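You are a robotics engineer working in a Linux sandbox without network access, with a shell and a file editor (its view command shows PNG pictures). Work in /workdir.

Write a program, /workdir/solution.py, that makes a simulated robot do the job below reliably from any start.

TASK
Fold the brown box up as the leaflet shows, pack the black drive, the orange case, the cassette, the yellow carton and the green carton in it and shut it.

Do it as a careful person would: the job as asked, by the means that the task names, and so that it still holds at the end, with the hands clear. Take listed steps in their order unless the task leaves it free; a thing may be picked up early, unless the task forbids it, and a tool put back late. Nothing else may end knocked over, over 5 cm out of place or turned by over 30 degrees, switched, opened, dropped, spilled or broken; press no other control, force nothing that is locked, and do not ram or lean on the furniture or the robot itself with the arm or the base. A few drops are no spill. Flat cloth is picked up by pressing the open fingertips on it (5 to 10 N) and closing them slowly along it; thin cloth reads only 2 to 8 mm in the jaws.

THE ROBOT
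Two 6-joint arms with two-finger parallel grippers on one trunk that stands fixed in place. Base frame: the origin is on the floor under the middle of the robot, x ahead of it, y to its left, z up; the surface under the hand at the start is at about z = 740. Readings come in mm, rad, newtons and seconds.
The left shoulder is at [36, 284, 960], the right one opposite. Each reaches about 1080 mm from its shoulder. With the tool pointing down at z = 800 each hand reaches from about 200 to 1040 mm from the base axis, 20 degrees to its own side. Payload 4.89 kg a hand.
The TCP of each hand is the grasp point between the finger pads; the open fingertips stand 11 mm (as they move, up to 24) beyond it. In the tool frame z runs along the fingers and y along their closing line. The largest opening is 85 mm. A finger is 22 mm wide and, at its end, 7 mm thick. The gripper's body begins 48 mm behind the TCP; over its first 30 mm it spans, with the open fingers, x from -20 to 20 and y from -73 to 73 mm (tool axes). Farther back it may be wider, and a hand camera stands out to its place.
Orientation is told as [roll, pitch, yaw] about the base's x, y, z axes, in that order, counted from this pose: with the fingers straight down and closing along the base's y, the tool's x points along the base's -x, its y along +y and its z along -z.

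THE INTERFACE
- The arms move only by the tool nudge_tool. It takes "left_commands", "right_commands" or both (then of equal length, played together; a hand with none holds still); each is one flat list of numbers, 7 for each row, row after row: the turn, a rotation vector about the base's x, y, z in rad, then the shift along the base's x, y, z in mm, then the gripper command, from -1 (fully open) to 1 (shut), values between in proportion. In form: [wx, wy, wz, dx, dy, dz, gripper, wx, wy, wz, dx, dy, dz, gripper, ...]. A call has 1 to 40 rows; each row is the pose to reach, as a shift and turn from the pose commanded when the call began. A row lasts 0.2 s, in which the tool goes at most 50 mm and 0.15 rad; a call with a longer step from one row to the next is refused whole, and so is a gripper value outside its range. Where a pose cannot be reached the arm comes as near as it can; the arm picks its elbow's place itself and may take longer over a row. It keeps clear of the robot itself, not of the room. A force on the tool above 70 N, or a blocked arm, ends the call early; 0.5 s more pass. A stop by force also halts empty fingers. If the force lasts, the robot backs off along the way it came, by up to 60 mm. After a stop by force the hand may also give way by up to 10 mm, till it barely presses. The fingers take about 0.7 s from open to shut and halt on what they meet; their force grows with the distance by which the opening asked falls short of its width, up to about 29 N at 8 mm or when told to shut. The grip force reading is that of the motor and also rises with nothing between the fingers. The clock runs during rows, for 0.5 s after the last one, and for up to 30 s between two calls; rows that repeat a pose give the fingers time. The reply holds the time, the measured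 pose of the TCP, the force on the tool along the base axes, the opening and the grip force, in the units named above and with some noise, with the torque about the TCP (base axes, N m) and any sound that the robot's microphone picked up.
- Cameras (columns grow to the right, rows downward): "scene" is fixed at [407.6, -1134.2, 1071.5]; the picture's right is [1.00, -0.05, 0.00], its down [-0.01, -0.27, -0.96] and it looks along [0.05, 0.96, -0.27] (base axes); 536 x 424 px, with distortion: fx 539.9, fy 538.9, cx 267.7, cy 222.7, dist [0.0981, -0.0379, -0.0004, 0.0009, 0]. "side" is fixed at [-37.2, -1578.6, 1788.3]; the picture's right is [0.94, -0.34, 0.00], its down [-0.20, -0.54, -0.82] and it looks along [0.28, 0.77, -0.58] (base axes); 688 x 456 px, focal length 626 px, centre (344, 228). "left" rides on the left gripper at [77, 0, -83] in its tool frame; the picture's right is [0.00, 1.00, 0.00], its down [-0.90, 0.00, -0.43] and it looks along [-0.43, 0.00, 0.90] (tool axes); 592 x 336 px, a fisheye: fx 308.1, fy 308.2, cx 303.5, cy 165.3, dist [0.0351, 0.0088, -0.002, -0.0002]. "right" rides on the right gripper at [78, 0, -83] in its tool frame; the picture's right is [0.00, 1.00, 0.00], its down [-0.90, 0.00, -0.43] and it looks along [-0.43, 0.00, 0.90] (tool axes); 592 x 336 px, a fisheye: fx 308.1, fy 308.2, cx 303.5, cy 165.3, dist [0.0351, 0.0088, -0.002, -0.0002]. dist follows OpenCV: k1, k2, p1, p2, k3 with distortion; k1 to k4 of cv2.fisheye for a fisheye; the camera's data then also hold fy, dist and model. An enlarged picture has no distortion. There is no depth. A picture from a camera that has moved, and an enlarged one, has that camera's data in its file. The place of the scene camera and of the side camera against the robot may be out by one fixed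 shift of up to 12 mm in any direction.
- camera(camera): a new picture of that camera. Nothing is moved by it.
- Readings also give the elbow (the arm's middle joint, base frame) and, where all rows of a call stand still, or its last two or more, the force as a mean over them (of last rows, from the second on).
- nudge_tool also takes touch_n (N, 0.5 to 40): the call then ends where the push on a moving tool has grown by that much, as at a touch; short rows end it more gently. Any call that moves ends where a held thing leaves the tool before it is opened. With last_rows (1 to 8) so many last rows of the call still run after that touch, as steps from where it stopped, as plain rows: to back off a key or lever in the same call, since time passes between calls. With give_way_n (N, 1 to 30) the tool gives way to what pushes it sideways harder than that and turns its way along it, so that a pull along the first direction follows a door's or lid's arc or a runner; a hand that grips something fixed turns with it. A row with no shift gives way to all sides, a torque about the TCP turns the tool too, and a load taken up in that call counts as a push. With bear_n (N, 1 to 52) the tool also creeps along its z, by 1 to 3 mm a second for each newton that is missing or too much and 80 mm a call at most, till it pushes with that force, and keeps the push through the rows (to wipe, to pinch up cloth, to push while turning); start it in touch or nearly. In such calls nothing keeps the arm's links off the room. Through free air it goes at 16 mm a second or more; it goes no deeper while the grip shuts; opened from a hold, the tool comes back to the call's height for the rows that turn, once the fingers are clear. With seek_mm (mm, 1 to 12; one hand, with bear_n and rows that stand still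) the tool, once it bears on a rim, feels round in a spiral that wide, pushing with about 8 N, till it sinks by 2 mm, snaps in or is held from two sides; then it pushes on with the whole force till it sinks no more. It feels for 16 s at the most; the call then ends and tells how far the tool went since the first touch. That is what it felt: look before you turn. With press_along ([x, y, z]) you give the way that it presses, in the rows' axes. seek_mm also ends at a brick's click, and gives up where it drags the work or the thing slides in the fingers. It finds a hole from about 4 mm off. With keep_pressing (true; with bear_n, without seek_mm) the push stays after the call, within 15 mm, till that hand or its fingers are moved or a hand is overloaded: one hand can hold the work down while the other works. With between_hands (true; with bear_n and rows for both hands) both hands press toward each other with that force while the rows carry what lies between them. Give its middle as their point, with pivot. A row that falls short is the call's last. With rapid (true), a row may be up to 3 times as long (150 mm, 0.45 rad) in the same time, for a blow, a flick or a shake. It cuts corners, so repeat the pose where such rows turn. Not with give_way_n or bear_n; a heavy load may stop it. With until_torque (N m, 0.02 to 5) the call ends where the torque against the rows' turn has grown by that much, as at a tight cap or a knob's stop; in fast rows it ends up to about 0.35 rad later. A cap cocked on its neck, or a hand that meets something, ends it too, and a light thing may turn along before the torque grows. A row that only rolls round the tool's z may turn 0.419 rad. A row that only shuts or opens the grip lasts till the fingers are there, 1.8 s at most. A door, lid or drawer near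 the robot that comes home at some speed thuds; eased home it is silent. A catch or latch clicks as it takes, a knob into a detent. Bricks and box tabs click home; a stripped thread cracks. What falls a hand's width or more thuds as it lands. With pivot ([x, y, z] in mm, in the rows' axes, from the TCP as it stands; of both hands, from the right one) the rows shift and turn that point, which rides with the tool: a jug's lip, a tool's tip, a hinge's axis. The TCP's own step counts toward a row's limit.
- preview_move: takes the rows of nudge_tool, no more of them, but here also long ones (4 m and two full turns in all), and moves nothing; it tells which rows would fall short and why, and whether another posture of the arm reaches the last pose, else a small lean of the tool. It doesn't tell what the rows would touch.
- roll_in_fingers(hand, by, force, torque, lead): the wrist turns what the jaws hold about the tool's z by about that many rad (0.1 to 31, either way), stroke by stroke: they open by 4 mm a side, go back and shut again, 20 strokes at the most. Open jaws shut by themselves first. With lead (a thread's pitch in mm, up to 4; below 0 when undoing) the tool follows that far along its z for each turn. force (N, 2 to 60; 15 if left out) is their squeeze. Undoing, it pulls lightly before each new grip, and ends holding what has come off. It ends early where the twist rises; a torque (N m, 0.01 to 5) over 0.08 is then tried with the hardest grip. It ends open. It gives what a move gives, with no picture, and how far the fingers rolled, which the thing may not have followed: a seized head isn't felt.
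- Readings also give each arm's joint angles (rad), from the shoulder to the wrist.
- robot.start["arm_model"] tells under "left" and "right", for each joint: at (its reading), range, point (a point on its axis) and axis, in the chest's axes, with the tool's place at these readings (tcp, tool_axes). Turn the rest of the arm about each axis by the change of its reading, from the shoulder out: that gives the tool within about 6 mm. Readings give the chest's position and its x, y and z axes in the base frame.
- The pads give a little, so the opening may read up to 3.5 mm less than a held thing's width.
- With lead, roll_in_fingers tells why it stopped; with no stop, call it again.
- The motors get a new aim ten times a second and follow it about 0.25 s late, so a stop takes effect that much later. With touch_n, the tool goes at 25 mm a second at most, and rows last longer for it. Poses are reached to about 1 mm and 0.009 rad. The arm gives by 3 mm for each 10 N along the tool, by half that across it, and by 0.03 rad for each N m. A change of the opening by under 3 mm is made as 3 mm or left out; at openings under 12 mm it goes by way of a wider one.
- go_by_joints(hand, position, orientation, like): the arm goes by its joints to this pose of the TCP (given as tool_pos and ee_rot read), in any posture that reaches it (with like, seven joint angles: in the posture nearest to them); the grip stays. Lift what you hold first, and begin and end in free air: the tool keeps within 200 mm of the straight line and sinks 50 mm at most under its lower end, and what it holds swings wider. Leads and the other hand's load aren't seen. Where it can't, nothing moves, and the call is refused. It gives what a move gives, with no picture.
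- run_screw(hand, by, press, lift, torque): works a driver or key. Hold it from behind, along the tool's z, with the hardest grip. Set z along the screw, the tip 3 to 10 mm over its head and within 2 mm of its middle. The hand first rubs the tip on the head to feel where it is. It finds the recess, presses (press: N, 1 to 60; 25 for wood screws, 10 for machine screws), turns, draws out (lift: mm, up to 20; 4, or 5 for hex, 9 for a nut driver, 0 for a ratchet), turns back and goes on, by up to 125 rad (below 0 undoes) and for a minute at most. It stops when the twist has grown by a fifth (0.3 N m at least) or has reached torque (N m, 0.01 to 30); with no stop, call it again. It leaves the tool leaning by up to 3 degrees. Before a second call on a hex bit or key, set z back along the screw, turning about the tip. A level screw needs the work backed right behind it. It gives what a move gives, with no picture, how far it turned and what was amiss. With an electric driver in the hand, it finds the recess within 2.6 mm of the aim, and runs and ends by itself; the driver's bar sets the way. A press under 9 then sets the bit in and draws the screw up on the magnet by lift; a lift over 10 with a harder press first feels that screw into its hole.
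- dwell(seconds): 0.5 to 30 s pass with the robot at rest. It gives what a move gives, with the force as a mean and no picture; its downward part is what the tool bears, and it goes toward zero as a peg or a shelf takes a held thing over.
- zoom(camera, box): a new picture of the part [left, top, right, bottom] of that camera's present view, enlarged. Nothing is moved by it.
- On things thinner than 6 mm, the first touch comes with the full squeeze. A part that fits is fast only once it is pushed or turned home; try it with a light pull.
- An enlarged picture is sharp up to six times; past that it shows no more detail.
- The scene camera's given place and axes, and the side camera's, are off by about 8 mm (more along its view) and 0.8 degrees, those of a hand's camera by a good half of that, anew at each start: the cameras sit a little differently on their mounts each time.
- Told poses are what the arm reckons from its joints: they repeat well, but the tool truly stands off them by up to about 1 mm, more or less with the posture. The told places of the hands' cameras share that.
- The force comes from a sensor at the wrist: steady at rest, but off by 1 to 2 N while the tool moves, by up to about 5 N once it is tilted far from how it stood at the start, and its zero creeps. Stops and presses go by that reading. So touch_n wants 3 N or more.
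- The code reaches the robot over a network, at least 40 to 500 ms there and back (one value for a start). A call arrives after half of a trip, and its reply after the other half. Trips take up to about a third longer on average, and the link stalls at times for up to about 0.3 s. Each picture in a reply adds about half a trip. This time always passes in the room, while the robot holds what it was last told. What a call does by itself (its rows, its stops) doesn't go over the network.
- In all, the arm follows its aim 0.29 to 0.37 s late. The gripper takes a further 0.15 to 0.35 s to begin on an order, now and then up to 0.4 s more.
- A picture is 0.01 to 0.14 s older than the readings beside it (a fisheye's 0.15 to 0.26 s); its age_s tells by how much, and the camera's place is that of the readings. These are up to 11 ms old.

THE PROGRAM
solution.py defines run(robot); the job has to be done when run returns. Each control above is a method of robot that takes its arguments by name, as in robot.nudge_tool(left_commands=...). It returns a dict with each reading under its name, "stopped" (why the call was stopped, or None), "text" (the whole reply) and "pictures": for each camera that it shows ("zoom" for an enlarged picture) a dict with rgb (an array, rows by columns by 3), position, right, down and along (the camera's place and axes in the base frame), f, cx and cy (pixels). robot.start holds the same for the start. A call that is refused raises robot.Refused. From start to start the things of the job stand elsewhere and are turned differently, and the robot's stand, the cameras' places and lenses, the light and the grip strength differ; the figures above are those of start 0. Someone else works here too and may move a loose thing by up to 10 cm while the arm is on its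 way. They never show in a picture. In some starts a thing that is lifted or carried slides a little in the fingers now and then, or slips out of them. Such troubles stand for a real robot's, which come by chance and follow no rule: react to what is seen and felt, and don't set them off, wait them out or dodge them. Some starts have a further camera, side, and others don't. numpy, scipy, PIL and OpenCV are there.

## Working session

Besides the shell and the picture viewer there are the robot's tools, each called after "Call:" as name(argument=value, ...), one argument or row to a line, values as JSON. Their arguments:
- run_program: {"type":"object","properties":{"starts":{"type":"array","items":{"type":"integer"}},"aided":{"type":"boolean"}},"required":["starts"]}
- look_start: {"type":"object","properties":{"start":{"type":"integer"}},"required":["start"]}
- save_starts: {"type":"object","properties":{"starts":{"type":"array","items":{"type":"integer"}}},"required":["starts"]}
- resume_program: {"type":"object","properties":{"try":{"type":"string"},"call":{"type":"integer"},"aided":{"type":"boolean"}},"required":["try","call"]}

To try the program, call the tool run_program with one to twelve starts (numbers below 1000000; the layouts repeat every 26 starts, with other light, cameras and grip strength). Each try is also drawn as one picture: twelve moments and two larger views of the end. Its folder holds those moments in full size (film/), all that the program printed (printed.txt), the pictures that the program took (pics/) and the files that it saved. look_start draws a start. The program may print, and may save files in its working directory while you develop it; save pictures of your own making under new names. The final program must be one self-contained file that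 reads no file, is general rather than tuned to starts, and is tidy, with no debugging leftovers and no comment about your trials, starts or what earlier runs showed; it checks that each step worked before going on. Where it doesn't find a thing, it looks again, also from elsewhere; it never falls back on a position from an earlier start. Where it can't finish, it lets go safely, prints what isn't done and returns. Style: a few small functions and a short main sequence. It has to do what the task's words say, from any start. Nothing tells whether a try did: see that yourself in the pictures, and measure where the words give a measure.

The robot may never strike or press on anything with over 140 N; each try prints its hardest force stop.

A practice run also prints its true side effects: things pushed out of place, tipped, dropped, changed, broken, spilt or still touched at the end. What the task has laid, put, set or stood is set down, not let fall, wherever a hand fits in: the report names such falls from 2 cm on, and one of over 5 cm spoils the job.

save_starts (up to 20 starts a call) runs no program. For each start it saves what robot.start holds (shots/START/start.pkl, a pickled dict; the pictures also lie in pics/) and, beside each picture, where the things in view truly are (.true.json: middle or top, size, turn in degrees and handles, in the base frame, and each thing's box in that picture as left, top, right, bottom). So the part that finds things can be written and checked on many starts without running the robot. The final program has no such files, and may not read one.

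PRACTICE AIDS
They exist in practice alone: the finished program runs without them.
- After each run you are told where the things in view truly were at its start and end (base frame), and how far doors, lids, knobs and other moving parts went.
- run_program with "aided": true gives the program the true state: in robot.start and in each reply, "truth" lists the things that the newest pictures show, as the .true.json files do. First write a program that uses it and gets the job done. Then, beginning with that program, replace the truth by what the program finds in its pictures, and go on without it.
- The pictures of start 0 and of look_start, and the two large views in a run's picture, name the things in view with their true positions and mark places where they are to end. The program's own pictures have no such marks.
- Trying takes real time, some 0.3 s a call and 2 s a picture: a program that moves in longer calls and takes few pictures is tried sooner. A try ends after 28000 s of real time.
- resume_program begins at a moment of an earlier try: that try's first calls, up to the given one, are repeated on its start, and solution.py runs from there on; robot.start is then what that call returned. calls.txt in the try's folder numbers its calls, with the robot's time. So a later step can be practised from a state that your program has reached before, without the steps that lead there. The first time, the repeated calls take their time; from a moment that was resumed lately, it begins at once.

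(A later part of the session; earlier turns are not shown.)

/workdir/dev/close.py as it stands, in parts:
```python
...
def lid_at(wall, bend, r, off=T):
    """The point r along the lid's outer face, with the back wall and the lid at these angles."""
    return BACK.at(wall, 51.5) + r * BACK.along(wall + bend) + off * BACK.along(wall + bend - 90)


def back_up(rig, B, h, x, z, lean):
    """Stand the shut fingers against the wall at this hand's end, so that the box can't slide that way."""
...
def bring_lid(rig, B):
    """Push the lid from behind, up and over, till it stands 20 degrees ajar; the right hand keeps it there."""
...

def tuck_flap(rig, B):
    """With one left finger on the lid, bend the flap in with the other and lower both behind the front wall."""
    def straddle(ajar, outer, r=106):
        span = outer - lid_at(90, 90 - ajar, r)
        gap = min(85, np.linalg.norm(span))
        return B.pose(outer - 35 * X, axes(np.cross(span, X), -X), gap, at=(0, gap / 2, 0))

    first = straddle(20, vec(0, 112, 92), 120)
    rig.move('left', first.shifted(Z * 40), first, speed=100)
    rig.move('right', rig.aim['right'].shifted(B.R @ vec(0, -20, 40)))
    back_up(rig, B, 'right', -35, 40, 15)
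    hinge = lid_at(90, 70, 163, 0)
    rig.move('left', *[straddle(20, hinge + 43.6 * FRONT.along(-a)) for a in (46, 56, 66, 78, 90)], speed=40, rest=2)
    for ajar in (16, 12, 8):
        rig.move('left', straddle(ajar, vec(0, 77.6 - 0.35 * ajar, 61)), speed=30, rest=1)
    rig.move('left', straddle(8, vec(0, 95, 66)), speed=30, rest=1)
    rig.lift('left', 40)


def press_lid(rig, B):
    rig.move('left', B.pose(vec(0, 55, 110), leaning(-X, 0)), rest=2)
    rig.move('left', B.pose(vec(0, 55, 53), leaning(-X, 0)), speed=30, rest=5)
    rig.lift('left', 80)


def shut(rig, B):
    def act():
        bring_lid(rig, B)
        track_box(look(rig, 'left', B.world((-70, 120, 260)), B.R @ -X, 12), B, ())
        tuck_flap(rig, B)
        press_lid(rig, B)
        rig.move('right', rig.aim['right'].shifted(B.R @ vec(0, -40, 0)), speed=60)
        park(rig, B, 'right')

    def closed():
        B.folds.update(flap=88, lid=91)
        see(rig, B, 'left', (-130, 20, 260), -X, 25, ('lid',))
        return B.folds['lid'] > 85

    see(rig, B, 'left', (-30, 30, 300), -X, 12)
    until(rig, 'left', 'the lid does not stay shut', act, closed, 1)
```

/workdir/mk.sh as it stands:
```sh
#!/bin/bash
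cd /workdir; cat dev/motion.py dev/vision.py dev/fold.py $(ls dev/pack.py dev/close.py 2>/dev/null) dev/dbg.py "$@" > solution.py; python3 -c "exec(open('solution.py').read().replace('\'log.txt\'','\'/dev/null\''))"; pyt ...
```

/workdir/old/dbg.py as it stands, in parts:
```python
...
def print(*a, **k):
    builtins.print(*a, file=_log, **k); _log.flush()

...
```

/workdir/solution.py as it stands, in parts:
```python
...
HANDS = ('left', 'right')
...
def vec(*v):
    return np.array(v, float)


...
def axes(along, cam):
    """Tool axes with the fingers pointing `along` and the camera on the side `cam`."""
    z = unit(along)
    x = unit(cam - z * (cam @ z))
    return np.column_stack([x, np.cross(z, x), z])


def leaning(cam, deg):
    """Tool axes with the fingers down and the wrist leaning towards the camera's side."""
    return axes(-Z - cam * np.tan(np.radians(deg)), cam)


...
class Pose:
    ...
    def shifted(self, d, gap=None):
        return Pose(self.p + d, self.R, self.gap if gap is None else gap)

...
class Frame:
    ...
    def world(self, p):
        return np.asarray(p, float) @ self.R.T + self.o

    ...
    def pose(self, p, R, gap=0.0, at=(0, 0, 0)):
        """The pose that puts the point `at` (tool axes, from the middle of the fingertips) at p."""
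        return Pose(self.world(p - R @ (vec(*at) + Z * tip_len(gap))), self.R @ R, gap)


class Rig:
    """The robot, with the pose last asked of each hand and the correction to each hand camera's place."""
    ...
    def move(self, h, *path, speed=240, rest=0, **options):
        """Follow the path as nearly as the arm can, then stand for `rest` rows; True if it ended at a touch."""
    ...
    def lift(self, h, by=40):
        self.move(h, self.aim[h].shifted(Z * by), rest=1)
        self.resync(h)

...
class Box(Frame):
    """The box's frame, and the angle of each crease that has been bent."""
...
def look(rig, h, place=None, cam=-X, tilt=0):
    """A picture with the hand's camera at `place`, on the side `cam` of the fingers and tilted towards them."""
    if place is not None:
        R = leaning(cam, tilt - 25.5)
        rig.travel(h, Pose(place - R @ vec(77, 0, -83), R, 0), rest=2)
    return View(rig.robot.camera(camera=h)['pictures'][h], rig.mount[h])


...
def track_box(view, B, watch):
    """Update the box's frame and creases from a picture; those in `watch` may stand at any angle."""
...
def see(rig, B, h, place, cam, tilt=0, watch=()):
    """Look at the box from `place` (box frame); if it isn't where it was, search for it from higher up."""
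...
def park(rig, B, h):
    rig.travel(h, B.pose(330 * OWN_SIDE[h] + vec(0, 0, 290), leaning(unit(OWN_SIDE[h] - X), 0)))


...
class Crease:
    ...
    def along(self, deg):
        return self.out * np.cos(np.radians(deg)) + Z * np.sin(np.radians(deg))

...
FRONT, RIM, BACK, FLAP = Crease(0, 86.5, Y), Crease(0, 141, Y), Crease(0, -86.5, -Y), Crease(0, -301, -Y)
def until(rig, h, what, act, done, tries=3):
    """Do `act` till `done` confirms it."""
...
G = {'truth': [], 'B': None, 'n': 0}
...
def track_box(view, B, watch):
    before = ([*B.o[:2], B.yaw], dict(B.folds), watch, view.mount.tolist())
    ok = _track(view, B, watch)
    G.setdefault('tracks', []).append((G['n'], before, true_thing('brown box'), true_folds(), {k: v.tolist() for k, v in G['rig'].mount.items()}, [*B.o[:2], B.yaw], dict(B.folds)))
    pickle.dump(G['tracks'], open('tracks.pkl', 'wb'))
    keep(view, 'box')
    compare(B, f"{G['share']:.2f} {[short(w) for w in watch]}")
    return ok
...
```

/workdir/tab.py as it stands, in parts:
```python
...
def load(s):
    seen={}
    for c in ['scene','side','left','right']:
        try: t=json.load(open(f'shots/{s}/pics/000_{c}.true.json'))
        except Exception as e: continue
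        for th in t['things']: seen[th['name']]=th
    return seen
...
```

View /workdir/pics/m.png

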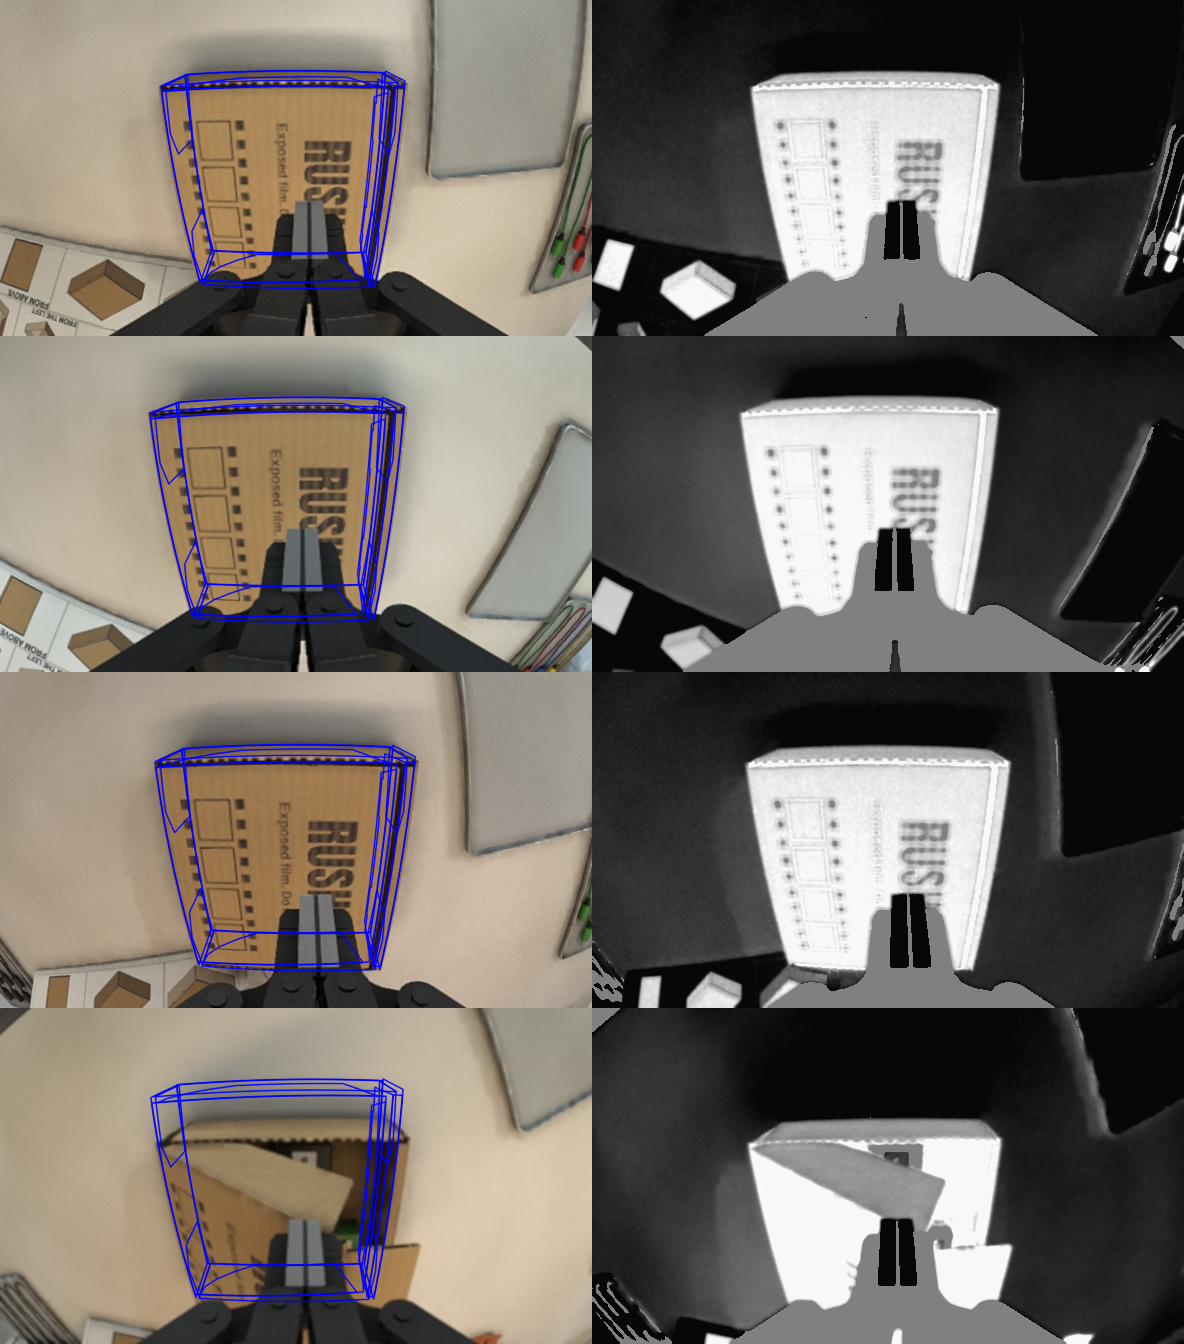

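```bash
cd /workdir; cp -r dev old/dev_029; python3 - <<'E'
s=open('dev/close.py').read()
a=s.index('def tuck_flap'); 
s=s[:a]+'''def tuck_flap(rig, B):
    """With one left finger on the lid, bend the flap in with the other and lower both behind the front wall."""
    def straddle(ajar, bend, r=29):
        outer = lid_at(90, 90 - ajar, 163, 0) + r * FRONT.along(ajar - bend) + T * FRONT.along(90 + ajar - bend)
        span = outer - lid_at(90, 90 - ajar, 106)
        gap = np.linalg.norm(span)
        return B.pose(outer - 35 * X, axes(np.cross(span, X), -X), gap, at=(0, gap / 2, 0))

    rig.move('left', straddle(20, 42).shifted(Z * 40), straddle(20, 42), speed=100)
    rig.move('right', rig.aim['right'].shifted(B.R @ vec(0, -20, 40)))
    back_up(rig, B, 'right', -35, 40, 15)
    rig.move('left', *[straddle(20, bend) for bend in (55, 70, 85, 98)], straddle(19, 108), speed=30, rest=2)
    rig.move('left', straddle(12.5, 108), speed=20, rest=1)
    rig.move('left', straddle(9, 45, 24), speed=30, rest=1)
    rig.lift('left', 40)


def press_lid(rig, B):
    rig.move('left', B.pose(vec(0, 55, 110), leaning(-X, 0)), rest=2)
    rig.move('left', B.pose(vec(0, 55, 53), leaning(-X, 0)), speed=30, rest=5)
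    rig.lift('left', 80)


def shut(rig, B):
    def act():
        see(rig, B, 'left', (-30, 110, 340), -X, 12, ('back', 'lid') if B.folds['lid'] > 20 else ())
        bring_lid(rig, B)
        track_box(look(rig, 'left', B.world((-70, 120, 260)), B.R @ -X, 12), B, ())
        tuck_flap(rig, B)
        press_lid(rig, B)
        rig.move('right', rig.aim['right'].shifted(B.R @ vec(0, -40, 0)), speed=60)

    def closed():
        park(rig, B, 'left')
        park(rig, B, 'right')
        B.folds.update(back=88, lid=92, flap=88)
        if track_box(look(rig, 'right', B.world((0, -230, 320)), B.R @ -Y, 42), B, ['lid']) and B.folds['lid'] > 86:
            return True
        park(rig, B, 'right')
        B.folds.update(back=75, lid=45, flap=58)

    until(rig, 'left', 'the lid does not stay shut', act, closed)
'''
open('dev/close.py','w').write(s)
E
cat > res.py <<'E'
"""res.py RUN CALL 'code' : builds solution.py that restores the state of that run at that call and runs code."""
import sys,pickle,subprocess
run,call,code=sys.argv[1],int(sys.argv[2]),sys.argv[3]
tr=[t for t in pickle.load(open(f'runs/{run}/tracks.pkl','rb')) if t[0]<=call][-1]
folds={k:float(v) for k,v in tr[6].items()}
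open('dev/m_res.py','w').write(f'''
def run(robot):
    rig = Rig(robot); G['n'] = {call + 1}
    for h, m in {tr[4]!r}.items(): rig.mount[h][:] = m
    for h in HANDS: rig.aim[h].gap = 0 if rig.aim[h].gap < 2 else rig.aim[h].gap
    B = Box(*{[float(v) for v in tr[5]]!r}); B.folds = {folds!r}; G['B'] = B
    try:
        {code}
    except (Unfinished, Snag, robot.Refused) as trouble:
        print('Not done:', trouble)
''')
subprocess.run(['./mk.sh','dev/m_res.py'])
E
python3 res.py 029_start6 293 'shut(rig, B)'; tail -12 solution.py | cut -c1-200
```

```text
    note(f'  PLACE {B.o[:2]} {B.yaw:.0f} -> {F.o[:2]} {F.yaw:.0f} room', room(F.world(np.array(fingers) @ (X, Y))), 'strain', [strain(h, F.world(np.array(work[h]) @ (X, Y))) for h in HANDS])
    return F

def run(robot):
    rig = Rig(robot); G['n'] = 294
    for h, m in {'left': [-0.2789914979703761, -2.9522412627076706, 6.200993167327205, -0.1141250664271361, 0.2017244367456461, 0.16719754891045502], 'right': [3.7253881368214135, 3.4475582791195216, 
    for h in HANDS: rig.aim[h].gap = 0 if rig.aim[h].gap < 2 else rig.aim[h].gap
    B = Box(*[534.1770764251563, -235.06444673180684, -16.607066105244733]); B.folds = {('ear', 1, -1): 87.35130529241354, ('ear', 1, 1): 87.96571747926882, ('side', 1): 88.27803315964498, ('ear', -1,
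    try:
        shut(rig, B)
    except (Unfinished, Snag, robot.Refused) as trouble:
        print('Not done:', trouble)
```

Call:
resume_program(
  try="029_start6",
  call=293,
  aided=true,
)

```text
start 6: the program ran to its end; ended at 803 s after 28 calls; force stops 0; side effects: none; picture: runs/030_start6/film.png
truly, at the start (base frame, mm): brown box middle [517.0, -314.0, 741.0], turned 146.0 degrees; black drive middle [379.0, 166.0, 752.0], turned 15.0 degrees; brown box inside top [516.0, -316.0, 743.0], turned 146.0 degrees; orange case middle [457.0, 195.0, 752.0], turned 7.0 degrees; cassette middle [484.0, 47.0, 752.0], turned 14.0 degrees; yellow carton middle [402.0, 30.0, 757.0], turned 8.0 degrees; green carton middle [450.0, 118.0, 757.0], turned 104.0 degrees; box leaflet middle [825.0, -438.0, 873.0], turned -109.0 degrees; brown box left side middle [619.0, -382.0, 741.0], turned to 0.0 degrees (shut 90.0, open 0.0); brown box left front ear middle [681.0, -288.0, 741.0], turned to -0.0 degrees (shut 90.0, open 0.0); brown box left back ear middle [557.0, -475.0, 741.0], turned to 0.0 degrees (shut 90.0, open 0.0); brown box front wall middle [579.0, -221.0, 741.0], turned to -0.0 degrees (shut 90.0, open 0.0); green audio lead middle [661.0, 224.0, 746.0]; brown box wall top middle [595.0, -196.0, 741.0], turned to -0.0 degrees (shut 90.0, open 0.0); red audio lead middle [661.0, 268.0, 746.0]; blue audio lead middle [661.0, 312.0, 746.0]
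truly, at the end (base frame, mm): brown box middle [535.0, -234.0, 741.0], turned 163.0 degrees; black drive middle [498.0, -209.0, 751.0], turned 73.0 degrees; brown box inside top [535.0, -236.0, 743.0], turned 163.0 degrees; orange case middle [488.0, -267.0, 751.0], turned -17.0 degrees; cassette middle [577.0, -249.0, 751.0], turned 73.0 degrees; yellow carton middle [554.0, -294.0, 756.0], turned -107.0 degrees; green carton middle [583.0, -196.0, 756.0], turned 73.0 degrees; brown box back wall middle [510.0, -318.0, 767.0], turned to 87.5 degrees (shut 90.0, open 0.0); brown box lid middle [533.0, -241.0, 792.0], turned to 92.7 degrees (shut 90.0, open 0.0); brown box right back ear middle [446.0, -294.0, 767.0], turned to 89.4 degrees (shut 90.0, open 0.0); brown box left back ear middle [577.0, -334.0, 767.0], turned to 89.4 degrees (shut 90.0, open 0.0); brown box right lid wing middle [446.0, -211.0, 772.0], turned to 88.6 degrees (shut 90.0, open 0.0); brown box left lid wing middle [622.0, -264.0, 772.0], turned to 91.2 degrees (shut 90.0, open 0.0); brown box right side middle [443.0, -206.0, 767.0], turned to 89.6 degrees (shut 90.0, open 0.0); brown box left side middle [628.0, -262.0, 767.0], turned to 89.6 degrees (shut 90.0, open 0.0); brown box wall top middle [560.0, -154.0, 793.0], turned to 87.8 degrees (shut 90.0, open 0.0)
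truly, parts that move: brown box left side turns from 90 (shut) to 0 (open) degrees: 0 at the start, 0 to 152.5 on the way, 89.6 at the end; brown box left front ear turns from 90 (shut) to 0 (open) degrees: -0 at the start, -50.3 to 150.7 on the way, 89.6 at the end; brown box left back ear turns from 90 (shut) to 0 (open) degrees: 0 at the start, -50.2 to 151.6 on the way, 89.4 at the end; brown box front wall turns from 90 (shut) to 0 (open) degrees: -0 at the start, -0.1 to 90.5 on the way, 89.5 at the end; brown box wall top turns from 90 (shut) to 0 (open) degrees: -0 at the start, -0 to 95 on the way, 87.8 at the end; brown box back wall turns from 90 (shut) to 0 (open) degrees: -0 at the start, -1.6 to 90.5 on the way, 87.5 at the end; brown box inner wall turns from 90 (shut) to 0 (open) degrees: -0 at the start, -0 to 154.7 on the way, 92.2 at the end; brown box left lid wing turns from 90 (shut) to 0 (open) degrees: 0 at the start, 0 to 158.1 on the way, 91.2 at the end
```

```bash
cd /workdir; d=$(ls -d runs/* | tail -1); echo $d; cut -c1-220 $d/log.txt
```

```text
runs/030_start6
#295 741s see L [ 20.  109.7 217.5] F[ 0.2 -0.4  0.4] g0 ri=88 fl=48 fr=89 in=91 e++=90 e-+=90 s+=90 s-=90
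  SEE#296 0.82 [] at [ 535.2 -235.3] -17.2 err [ 1.2  0.  -0.2] e+-=87/nan e++=88/90 s+=88/90 e--=88/nan e-+=88/90 s-=88/90 ri=90/88 in=90/91 fr=88/89 w+=90/nan w-=89/nan fl=49/48 li=-1/2 ba=26/nan
#297 746s bring_lid L [ 54.9 120.1 140.3] F[-0.9 -0.3  0.8] g0 e+-=88
#298 747s back_up L [ 54.9 109.2  30.6] F[-0.7 -0.8  0.7] g0 
#299 749s back_up L [54.7 98.4 30.7] F[0.1 0.8 0.9] g0 
#300 752s bring_lid R [  55.2 -281.7   32. ] F[0.6 0.3 2.6] g0 w+=92
#301 758s bring_lid R [ 54.5   9.6 139.4] F[-0.4 -0.8  2.4] g0 li=49
#302 762s bring_lid L [-35.8 149.7 149.8] F[ 0.4 -0.3  0.2] g85 
#303 764s bring_lid R [54.4 34.5 98. ] F[-0.2 -0.4  3.1] g0 li=70
#304 766s act L [-20.3 119.3 138.2] F[-0.3 -0.7  0.7] g0 
  SEE#305 0.97 [] at [ 533.5 -235.7] -16.7 err [-1.5 -0.2 -0.7] e+-=87/90 e++=88/90 s+=88/90 e--=88/nan e-+=88/nan s-=90/nan ri=90/88 in=90/91 fr=89/89 w+=90/92 w-=89/nan fl=48/48 li=70/70 ba=91/nan
#306 769s tuck_flap L [-35.4  52.9  95. ] F[-0.2 -0.5  0.6] g83 w-=89
#307 770s tuck_flap R [ 56.5  15.1 137.5] F[-0.2  0.3  1.5] g0 
#308 773s back_up R [ -35.3 -110.2   36.9] F[-0.6  0.5  1.4] g0 e--=90 ba=90
#309 774s back_up R [-35.3 -99.1  36.6] F[-0.3  0.2  1.1] g0 
#310 778s tuck_flap L [-35.3  42.1  83.9] F[-0.6  3.4  1.5] g59 fl=98 ba=87 li=74
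#311 780s tuck_flap L [-35.   44.9  68.6] F[-0.4  3.1  1.4] g59 li=80
#312 782s tuck_flap L [-35.4  56.1  69.1] F[-0.2 -1.1  1.5] g78 fl=92 li=83
#313 784s tuck_flap L [-34.9  56.2 108.4] F[-0.2 -0.4 -0.1] g77 
#314 785s press_lid L [ -0.6  55.2 109.4] F[ 0.2 -0.2  0.2] g0 
#315 789s press_lid L [-0.5 54.9 52.9] F[-0.3 -0.5  0.8] g0 fl=86 li=93
#316 791s press_lid L [ -0.6  55.1 133. ] F[ 0.1 -0.1 -0.1] g0 
#317 793s act R [ -35.8 -139.2   37. ] F[0.  0.3 1.2] g0 
#318 796s park L [  0.  329.9 290.1] F[-0.1 -0.6  0.5] g0 
#319 799s park R [  -0.5 -329.8  289.9] F[-0.5 -0.1  0. ] g0 
#320 802s closed R [  -0.2 -126.   239.4] F[-0.   0.6  1.4] g0 
  SEE#321 0.76 ['li'] at [ 535.1 -234.7] -17.1 err [ 0.3 -0.6 -0.1] e+-=87/89 e++=88/nan s+=89/90 e--=88/89 e-+=88/nan s-=90/90 ri=90/88 in=90/nan fr=88/nan w+=90/91 w-=89/89 fl=88/nan li=90/93 ba=88/88
```

```bash
cd /workdir; grep -h "^survey" runs/02[7-9]*/log.txt | cut -c1-14 | tr '\n' ' '; echo; for s in 0 6 19 25; do echo "== $s"; grep -E "SEE" runs/029_start$s/log.txt | awk '{print $2}' | tr '\n' ' '; echo; grep -E "STOP|HEARD|OFF|PLACE" runs/029_start$s/log.txt | grep -v "joint 3 at its end" | cut -c1-170 | head -24; done
```

```text
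survey 0.97215 survey 0.98224 survey 0.98588 survey 0.96819 survey 0.97973 survey 0.97179 survey 0.97309 survey 0.97931 survey 0.97069 survey 0.97748 survey 0.95752 survey 0.98166 survey 0.97848 survey 0.97142 survey 0.96630 survey 0.95828 
== 0
at 0.96 0.99 0.98 0.99 0.87 1.00 0.99 0.97 0.94 0.94 0.98 1.00 1.00 1.00 0.95 0.93 0.97 0.92 0.95 0.89 0.99 0.95 0.95 0.95 0.96 0.95 0.97 0.98 0.98 
  PLACE [ 409.8 -281.9] -23 -> [ 415.8 -278.9] -23 room [56.  35.6] strain [array([0., 0., 0.]), array([0.5])]
  PLACE [ 414.1 -280.6] -23 -> [ 417.1 -280.6] -23 room [55.6 38.1] strain [array([0., 0., 0.]), array([0.])]
#54 118s fold_sides L [-3.9 49.7 27.8] F[-1.3  0.5  0.1] g0  OFF 18
#95 218s fold_front R [ -1.7 -34.   34.8] F[0.5 0.  0.6] g0  OFF 11
#104 234s roll_in L [-9.2 75.3 28.7] F[ -3.5 -10.5  13.5] g24 ri=24 s-=86 OFF 8
#106 237s lock_tabs R [ -0.6 -35.4  65.2] F[0.8 0.1 0.1] g0 ri=50 s+=87 OFF 10
    STOP stopped in row 6 (left hand): the held thing left the tool; the commanded pose is now the measured one
    HEARD heard: click, click
#113 254s lock_tabs R [77.1 83.9 64.3] F[ 2.2 -1.8 -2.6] g0  OFF 20
  PLACE [ 420.5 -281.3] -22 -> [ 498.5 -230.3] -30 room [ 56.3 125.5  50.4  95.8] strain [array([0.]), array([0.2, 0. ])]
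  PLACE [ 498.  -230.4] -31 -> [ 501.  -230.4] -31 room [ 55.9 125.9  51.   94.4] strain [array([0.]), array([0., 0.])]
#147 327s fold_back L [-1.8 35.3 26.6] F[-0.6 -0.   0.1] g0  OFF 17
#163 370s fold_back L [  -1.6 -165.    26.8] F[-1.2  0.4 -0.1] g0  OFF 19
  PLACE [ 500.9 -233.5] -31 -> [ 521.9 -206.5] -13 room [191.7  37.9 109.3] strain [array([0., 0.]), array([0., 0.])]
  PLACE [ 520.3 -206.8] -14 -> [ 520.3 -206.8] -13 room [190.   39.4 106.9] strain [array([0., 0.]), array([0., 0.])]
#195 446s fold_back L [  -5.5 -165.5   24.7] F[-0.6 -0.   0. ] g0  OFF 21
#207 472s fold_back L [ 0.4 45.1 28.2] F[-1.   0.2 -0.4] g0  OFF 16
    STOP stopped in row 4 (left hand): the held thing left the tool; the commanded pose is now the measured one
== 6
at 0.95 0.98 0.91 0.88 0.81 0.90 0.90 0.78 0.76 0.75 0.92 0.97 1.00 1.00 0.94 0.89 0.88 0.91 0.91 0.92 0.99 0.86 0.85 0.87 0.87 0.86 0.85 0.95 0.33 0.25 0.20 
  PLACE [ 517.8 -313.9] -34 -> [ 463.8 -256.9] -34 room [142.3  75.5] strain [array([0., 0., 0.]), array([0.])]
  PLACE [ 463.9 -258.5] -29 -> [ 463.9 -258.5] -29 room [138.3  64.9] strain [array([0., 0., 0.]), array([0.])]
#54 140s fold_sides L [-4.8 50.6 28.7] F[ 0.1 -0.3  0.4] g0  OFF 17
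#92 247s prise L [-0.4 94.7 46. ] F[ 0.4 -0.7  0.6] g85 in=91 fr=33 OFF 7
#95 252s fold_front R [  0.2 -33.7  33.4] F[-0.1 -0.   1. ] g0  OFF 12
#106 276s lock_tabs R [ -0.7 -35.   64.7] F[ 0.1 -0.   1.1] g0 ri=48 OFF 11
    STOP stopped in row 9 (left hand): the held thing left the tool; the commanded pose is now the measured one
    HEARD heard: click, click
#112 294s lock_tabs R [76.4 82.6 64.1] F[ 1.  -0.8  0. ] g0  OFF 19
  PLACE [ 471.8 -261.6] -28 -> [ 504.8 -245.6] -32 room [139.6 163.   87.5 159.1] strain [array([0.]), array([0.8, 0. ])]
  PLACE [ 504.3 -245.7] -32 -> [ 504.3 -244.7] -32 room [140.  163.9  86.5 160. ] strain [array([0.]), array([1., 0.])]
#146 378s fold_back L [-2.3 34.3 26.6] F[-0.2 -0.1  0.2] g0  OFF 17
#162 426s fold_back L [  -0.4 -165.4   26.8] F[-0.  -0.1  0.4] g0  OFF 19
  PLACE [ 507.4 -247.7] -32 -> [ 534.4 -234.7] -17 room [146.   84.5 158.6] strain [array([0., 0.]), array([0.3, 0. ])]
  PLACE [ 532.8 -235. ] -17 -> [ 532.8 -235. ] -16 room [148.8  84.9 161.6] strain [array([0., 0.]), array([0., 0.])]
#194 514s fold_back L [  -5.2 -166.5   24.2] F[-0.5 -0.   0.7] g0  OFF 21
#206 545s fold_back L [ 0.2 44.7 26.7] F[-0.2  0.3 -0.1] g0  OFF 18
    STOP stopped in row 13 (left hand): the force on the tool changed by as much as was asked; the commanded pose now lies on the row's line, as far along as t
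    STOP stopped in row 13 (left hand): the force on the tool changed by as much as was asked; the commanded pose now lies on the row's line, as far along as t
#311 780s tuck_flap L [-34.1  44.8  80.5] F[-3.2  3.5 15.2] g70 fl=91 ba=87 OFF 9
#313 783s tuck_flap L [-32.9  54.7  81.8] F[-1.8  3.9 18.7] g85 fl=58 OFF 11
    STOP stopped in row 3 (left hand): the held thing left the tool; the commanded pose is now the measured one
== 19
at 0.98 0.98 1.00 1.00 0.99 0.93 0.99 0.99 0.98 0.95 0.98 0.96 1.00 1.00 1.00 0.96 0.94 0.97 0.94 0.94 0.94 0.99 0.85 0.84 0.84 0.84 0.85 0.84 0.99 0.99 
  PLACE [ 391.6 -257.6] -7 -> [ 409.6 -236.6] -7 room [14.8 16.3] strain [array([0., 0., 0.]), array([4.1])]
  PLACE [ 407.6 -243.2] -8 -> [ 410.6 -234.2] -8 room [14.3 14.4] strain [array([0., 0., 0.]), array([0.4])]
  PLACE [ 410.8 -238. ] -8 -> [ 410.8 -235. ] -8 room [14.  15.3] strain [array([0., 0., 0.]), array([0.5])]
#61 130s fold_sides L [-3.4 49.4 29.6] F[ 0.3  0.3 -0.5] g0  OFF 16
#102 232s fold_front R [ -1.5 -33.2  35. ] F[-0.4 -0.7 -0.2] g0  OFF 11
#111 249s roll_in L [-10.2  76.   28.8] F[-0.7 -7.1 12.1] g24 ri=23 in=124 OFF 7
#113 252s lock_tabs R [ -0.5 -35.   65.2] F[-0.9 -0.4 -0.2] g0 ri=49 s-=87 OFF 11
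    STOP stopped in row 6 (left hand): the held thing left the tool; the commanded pose is now the measured one
    HEARD heard: click, click
#120 268s lock_tabs R [76.3 83.8 64.6] F[ 1.1 -1.8 -5.6] g0  OFF 20
  PLACE [ 417.2 -238.3] -7 -> [ 456.2 -154.3] -20 room [16.9 38.8 17.3 97.4] strain [array([0.]), array([0.9, 0. ])]
  PLACE [ 456.5 -155.9] -20 -> [ 456.5 -152.9] -20 room [16.5 37.8 16.2 95.9] strain [array([0.]), array([0., 0.])]
#154 342s fold_back L [-2.3 34.3 27.2] F[ 0.2  0.3 -0.4] g0  OFF 16
#170 385s fold_back L [   0.3 -165.1   27.4] F[ 0.3  0.1 -0.5] g0  OFF 18
  PLACE [ 459.  -157.1] -20 -> [ 492.  -139.1] -7 room [99.2 16.5 85.6] strain [array([0., 0.]), array([0.6, 0. ])]
  PLACE [ 491.5 -140. ] -7 -> [ 491.5 -140. ] -7 room [98.9 17.5 85.2] strain [array([0., 0.]), array([0.9, 0. ])]
#202 462s fold_back L [  -3.4 -164.2   26.4] F[0.4 0.4 0.1] g0  OFF 19
#214 489s fold_back L [ 0.2 44.3 28.4] F[ 0.6 -0.1  0.3] g0  OFF 16
== 25
at 0.98 0.98 0.97 0.89 1.00 0.99 0.93 0.91 0.80 0.98 1.00 1.00 0.98 0.95 0.97 0.95 0.96 0.92 0.96 0.88 0.87 0.89 0.90 0.92 0.90 0.97 0.99 
  PLACE [ 587.4 -210.3] 18 -> [ 584.4 -210.3] 18 room [67.  42.4] strain [array([0., 0., 0.]), array([0.])]
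#47 107s fold_sides L [-3.2 50.6 27.6] F[-0.8  0.1 -0.4] g0  OFF 18
#88 211s fold_front R [ -2.6 -31.7  31.1] F[-0.2 -0.7 -0.9] g0  OFF 15
#97 229s roll_in L [-10.   75.9  31.4] F[-0.5 -5.3 18.3] g24 ri=22 s-=85 OFF 10
#98 230s roll_in L [-9.9 78.9 27.8] F[  0.8 -11.1  12.4] g18 ri=33 in=125 OFF 8
#99 232s lock_tabs R [ -0.2 -34.9  63.3] F[-0.7 -0.5  0.3] g0 ri=51 OFF 13
    STOP stopped in row 9 (left hand): the held thing left the tool; the commanded pose is now the measured one
    STOP stopped in row 6 (left hand): the held thing left the tool; the commanded pose is now the measured one
    HEARD heard: click, click
#106 247s lock_tabs R [75.9 83.9 60.6] F[-0.7 -0.7 -0.9] g0  OFF 21
  PLACE [ 595.7 -209.5] 17 -> [ 601.7 -203.5] 15 room [ 20.3   6.2 159.2 131.1] strain [array([1.3]), array([0., 0.])]
#132 310s fold_back L [-3.3 35.7 25.5] F[-0.7 -0.2 -0.3] g0  OFF 18
#148 354s fold_back L [   2.2 -164.1   23.8] F[-0.7  0.3 -0.1] g0  OFF 22
  PLACE [ 598.1 -211.3] 16 -> [ 589.1 -201.3] 17 room [ 87.4 146.  124.9] strain [array([0. , 0.9]), array([0., 0.])]
  PLACE [ 589.7 -203.1] 17 -> [ 589.7 -200.1] 17 room [ 86.6 146.2 123.6] strain [array([0. , 0.3]), array([0., 0.])]
#180 434s fold_back L [  -3.  -164.3   22.7] F[-0.4 -0.3 -0.1] g0  OFF 23
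#192 460s fold_back L [ 0.1 44.9 27.2] F[ 0.  -0.2 -0.6] g0  OFF 17
    STOP stopped in row 4 (left hand): the held thing left the tool; the commanded pose is now the measured one
    STOP stopped in row 4 (left hand): the held thing left the tool; the commanded pose is now the measured one
```

```bash
cd /workdir; awk '/SPOT#/{f=1} f' runs/029_start6/log.txt | head -66 | grep -v SEE | cut -c1-150
```

```text
  SPOT#211 black drive 0.55 0.54 NOT FOUND true [379.0, 166.0, 752.0]
#212 561s find L [-190.5  411.8  202.6] F[-0.5  0.1  0.1] g0 
  SPOT#213 black drive 0.85 0.84 err [1.4 1.9] -0.0 z-0.6
#214 564s take L [-263.1  342.6  129.7] F[-0.3 -0.5  0. ] g85  thing [-263.6  339.6   12. ] yaw 122 tilt 0
  SPOT#215 black drive 0.86 0.86 err [0.3 2.4] 0.7 z-0.6
#216 566s take L [-264.1  342.    44.6] F[-0.2 -0.1  0.7] g58  thing [-263.6  339.6   12. ] yaw 122 tilt 0
#217 569s take L [-264.1  341.9   11.5] F[-0.3 -0.6  0.5] g58  thing [-263.6  339.6   12. ] yaw 122 tilt 0
#218 571s take L [-264.1  341.9    9.3] F[-0.2 -0.6  0.5] g46  thing [-263.   340.9   12. ] yaw 122 tilt 0
#219 572s take L [-264.3  341.9   33.6] F[-0.4 -0.1 -1. ] g46  thing [-263.   340.9   37. ] yaw 122 tilt 0
#220 577s lower L [-44.8  12.6  69.9] F[ 0.  -0.1 -0.1] g46 ba=24 thing [-43.4  12.   73. ] yaw -0 tilt 0
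#221 580s lower L [-44.7  13.    8.4] F[ 0.1 -0.2  0.7] g46  thing [-43.7  13.   12. ] yaw -0 tilt 0
#222 583s pack L [-44.7  12.9  10. ] F[-0.2 -0.1  0.7] g54  thing [-43.7  13.   11. ] yaw -0 tilt 0
#223 584s pack L [-44.8  12.9  79.7] F[-0.1  0.1  0.3] g54  thing [-43.7  13.   11. ] yaw -0 tilt 0
#224 588s find L [-52.   36.  202.2] F[-0.2 -0.2 -0. ] g0 
  SPOT#225 black drive 0.95 0.72 err [-0.6  2.6] 0.9 z0.5
#226 592s see L [ 20.1  30.  177.5] F[ 0.  -0.2  0.6] g0 
#228 597s find L [-269.7  365.   201.8] F[-0.4  0.5 -0. ] g0 
  SPOT#229 orange case 0.82 0.97 err [ 0.3 -0.4] 0.8 z-0.6
#230 600s take L [-197.1  389.7  129.8] F[ 0.2 -0.2 -0.1] g85  thing [-197.  390.   12.] yaw 114 tilt 0
  SPOT#231 orange case 0.91 0.73 err [0.1 0.5] -0.1 z-0.7
#232 602s take L [-196.5  390.3   43.1] F[-0.2 -0.4  0. ] g52  thing [-197.  390.   12.] yaw 114 tilt 0
#233 604s take L [-197.2  390.4   10.1] F[-0.1 -0.4  0.3] g52  thing [-197.  390.   12.] yaw 114 tilt 0
#234 607s take L [-197.2  390.4    8.4] F[-0.3 -0.5  0.4] g40  thing [-197.  390.   12.] yaw 114 tilt 0
#235 608s take L [-196.9  390.5   33.6] F[-0.1  0.1 -0.5] g40  thing [-197.  390.   38.] yaw 114 tilt 0
#236 613s lower L [-36.4 -44.9  69.4] F[-0.2 -0.2  0. ] g40  thing [-36.7 -45.3  69. ] yaw 90 tilt 0
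    STOP stopped in row 13 (left hand): the force on the tool changed by as much as was asked; the commanded pose now lies on the row's line, as far a
#237 617s lower L [-36.  -45.2  11.9] F[-0.3  0.   1. ] g40  thing [-35.8 -45.   12. ] yaw 90 tilt 0
#238 619s pack L [-36.1 -45.2  13.1] F[-0.5 -0.3  0.2] g48  thing [-36.7 -45.3  11. ] yaw 90 tilt 0
#239 620s pack L [-36.4 -45.1  82.9] F[ 0.1 -0.2 -0.2] g48  thing [-36.7 -45.3  11. ] yaw 90 tilt 0
#240 623s find L [-42.5 -21.9 202.3] F[-0.3 -0.2  0.2] g0 
  SPOT#241 orange case 0.75 0.96 err [ 0.3 -0.2] 0.9 z0.5
#242 627s see L [ 20.2  30.3 177.6] F[-0.4 -0.1  0.4] g0 
#244 632s find L [-203.5  412.9  202.3] F[-0.4  0.5 -0.2] g0 
  SPOT#245 cassette 0.33 0.44 NOT FOUND true [484.0, 47.0, 752.0]
#246 634s find L [-190.   412.3  202.5] F[-0.2 -0.3 -0.1] g0 
  SPOT#247 cassette 0.28 0.54 NOT FOUND true [484.0, 47.0, 752.0]
#248 638s find L [-150.1  277.8  202.6] F[ 0.1 -0.7  0.1] g0 
  SPOT#249 cassette 0.86 0.88 err [-0.1  1.5] -0.1 z-0.5
#250 641s take L [-129.4  257.7  128.8] F[ 0. -0.  0.] g85  thing [-128.8  256.1   12. ] yaw 121 tilt 0
  SPOT#251 cassette 0.83 0.82 err [-0.2  1.4] -0.5 z-0.7
#252 643s take L [-129.5  257.6   44.6] F[-0.4 -0.1  0.3] g62  thing [-128.8  256.1   12. ] yaw 121 tilt 0
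#253 646s take L [-129.6  257.7   11.2] F[-0.  -0.2  0.3] g62  thing [-128.8  256.1   12. ] yaw 121 tilt 0
#254 648s take L [-129.4  257.7    8.8] F[-0.2 -0.2  0.6] g50  thing [-128.8  256.1   12. ] yaw 121 tilt 0
#255 649s take L [-129.6  257.6   33.5] F[-0.1 -0.2 -0.5] g50  thing [-128.8  256.1   37. ] yaw 121 tilt 0
#256 653s lower L [43.1 -2.6 69.8] F[-0.1 -0.3  0.2] g50  thing [44.4 -2.1 74. ] yaw -0 tilt 0
    STOP stopped in row 13 (left hand): the force on the tool changed by as much as was asked; the commanded pose now lies on the row's line, as far a
#257 657s lower L [43.  -2.3  7.9] F[0.  0.  0.1] g50  thing [44.4 -2.1 12. ] yaw -0 tilt 0
#258 659s pack L [43.  -2.3  9.5] F[-0.  -0.2  0.1] g58  thing [44.4 -2.1 11. ] yaw -0 tilt 0
#259 661s pack L [43.5 -1.8 79.9] F[ 0.1  0.  -0.1] g58  thing [44.4 -2.1 11. ] yaw -0 tilt 0
#260 664s find L [ 35.5  20.6 202. ] F[-0.3 -0.   0. ] g0 
  SPOT#261 cassette 0.80 0.87 err [0.4 1.3] -0.5 z0.6
#262 669s see L [ 19.6  29.8 177.8] F[ 0.1 -0.6  0.6] g0 
#264 673s find L [-136.4  280.2  202. ] F[-0.2 -0.3 -0.2] g0 
  SPOT#265 yellow carton 0.79 1.00 err [ 0.  -0.5] -0.5 z-0.6
#266 678s take L [-202.4  215.7  134.3] F[ 0.1 -0.3  0.1] g85  thing [-202.5  216.4   17. ] yaw 115 tilt 0
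  SPOT#267 yellow carton 0.84 0.91 err [0.9 0.4] -0.2 z-0.4
#268 680s take L [-202.   217.2   55.3] F[ 0.  -0.1  0.1] g80  thing [-202.5  216.4   17. ] yaw 115 tilt 0
#269 683s take L [-201.9  217.2   21.9] F[-0.3 -0.6  0.3] g80  thing [-202.5  216.4   17. ] yaw 115 tilt 0
#270 685s take L [-201.9  217.3   18.1] F[-0.2 -0.6  0.6] g68  thing [-202.5  216.4   17. ] yaw 115 tilt 0
#271 686s take L [-201.9  217.3   43.1] F[-0.2 -0.4 -0.1] g68  thing [-202.5  216.4   42. ] yaw 115 tilt 0
#272 691s lower L [ 35.  -52.8  79.7] F[0.1 0.1 0.4] g68  thing [ 35.5 -52.7  79. ] yaw -0 tilt 0
#273 695s lower L [ 35.1 -52.5  17.8] F[ 0.1  0.  -0.1] g68  thing [ 35.5 -52.7  17. ] yaw -0 tilt 0
#274 697s pack L [ 35.1 -52.5  20.3] F[ 0.  -0.1  0.1] g76  thing [ 35.2 -51.8  16. ] yaw -0 tilt 0
```

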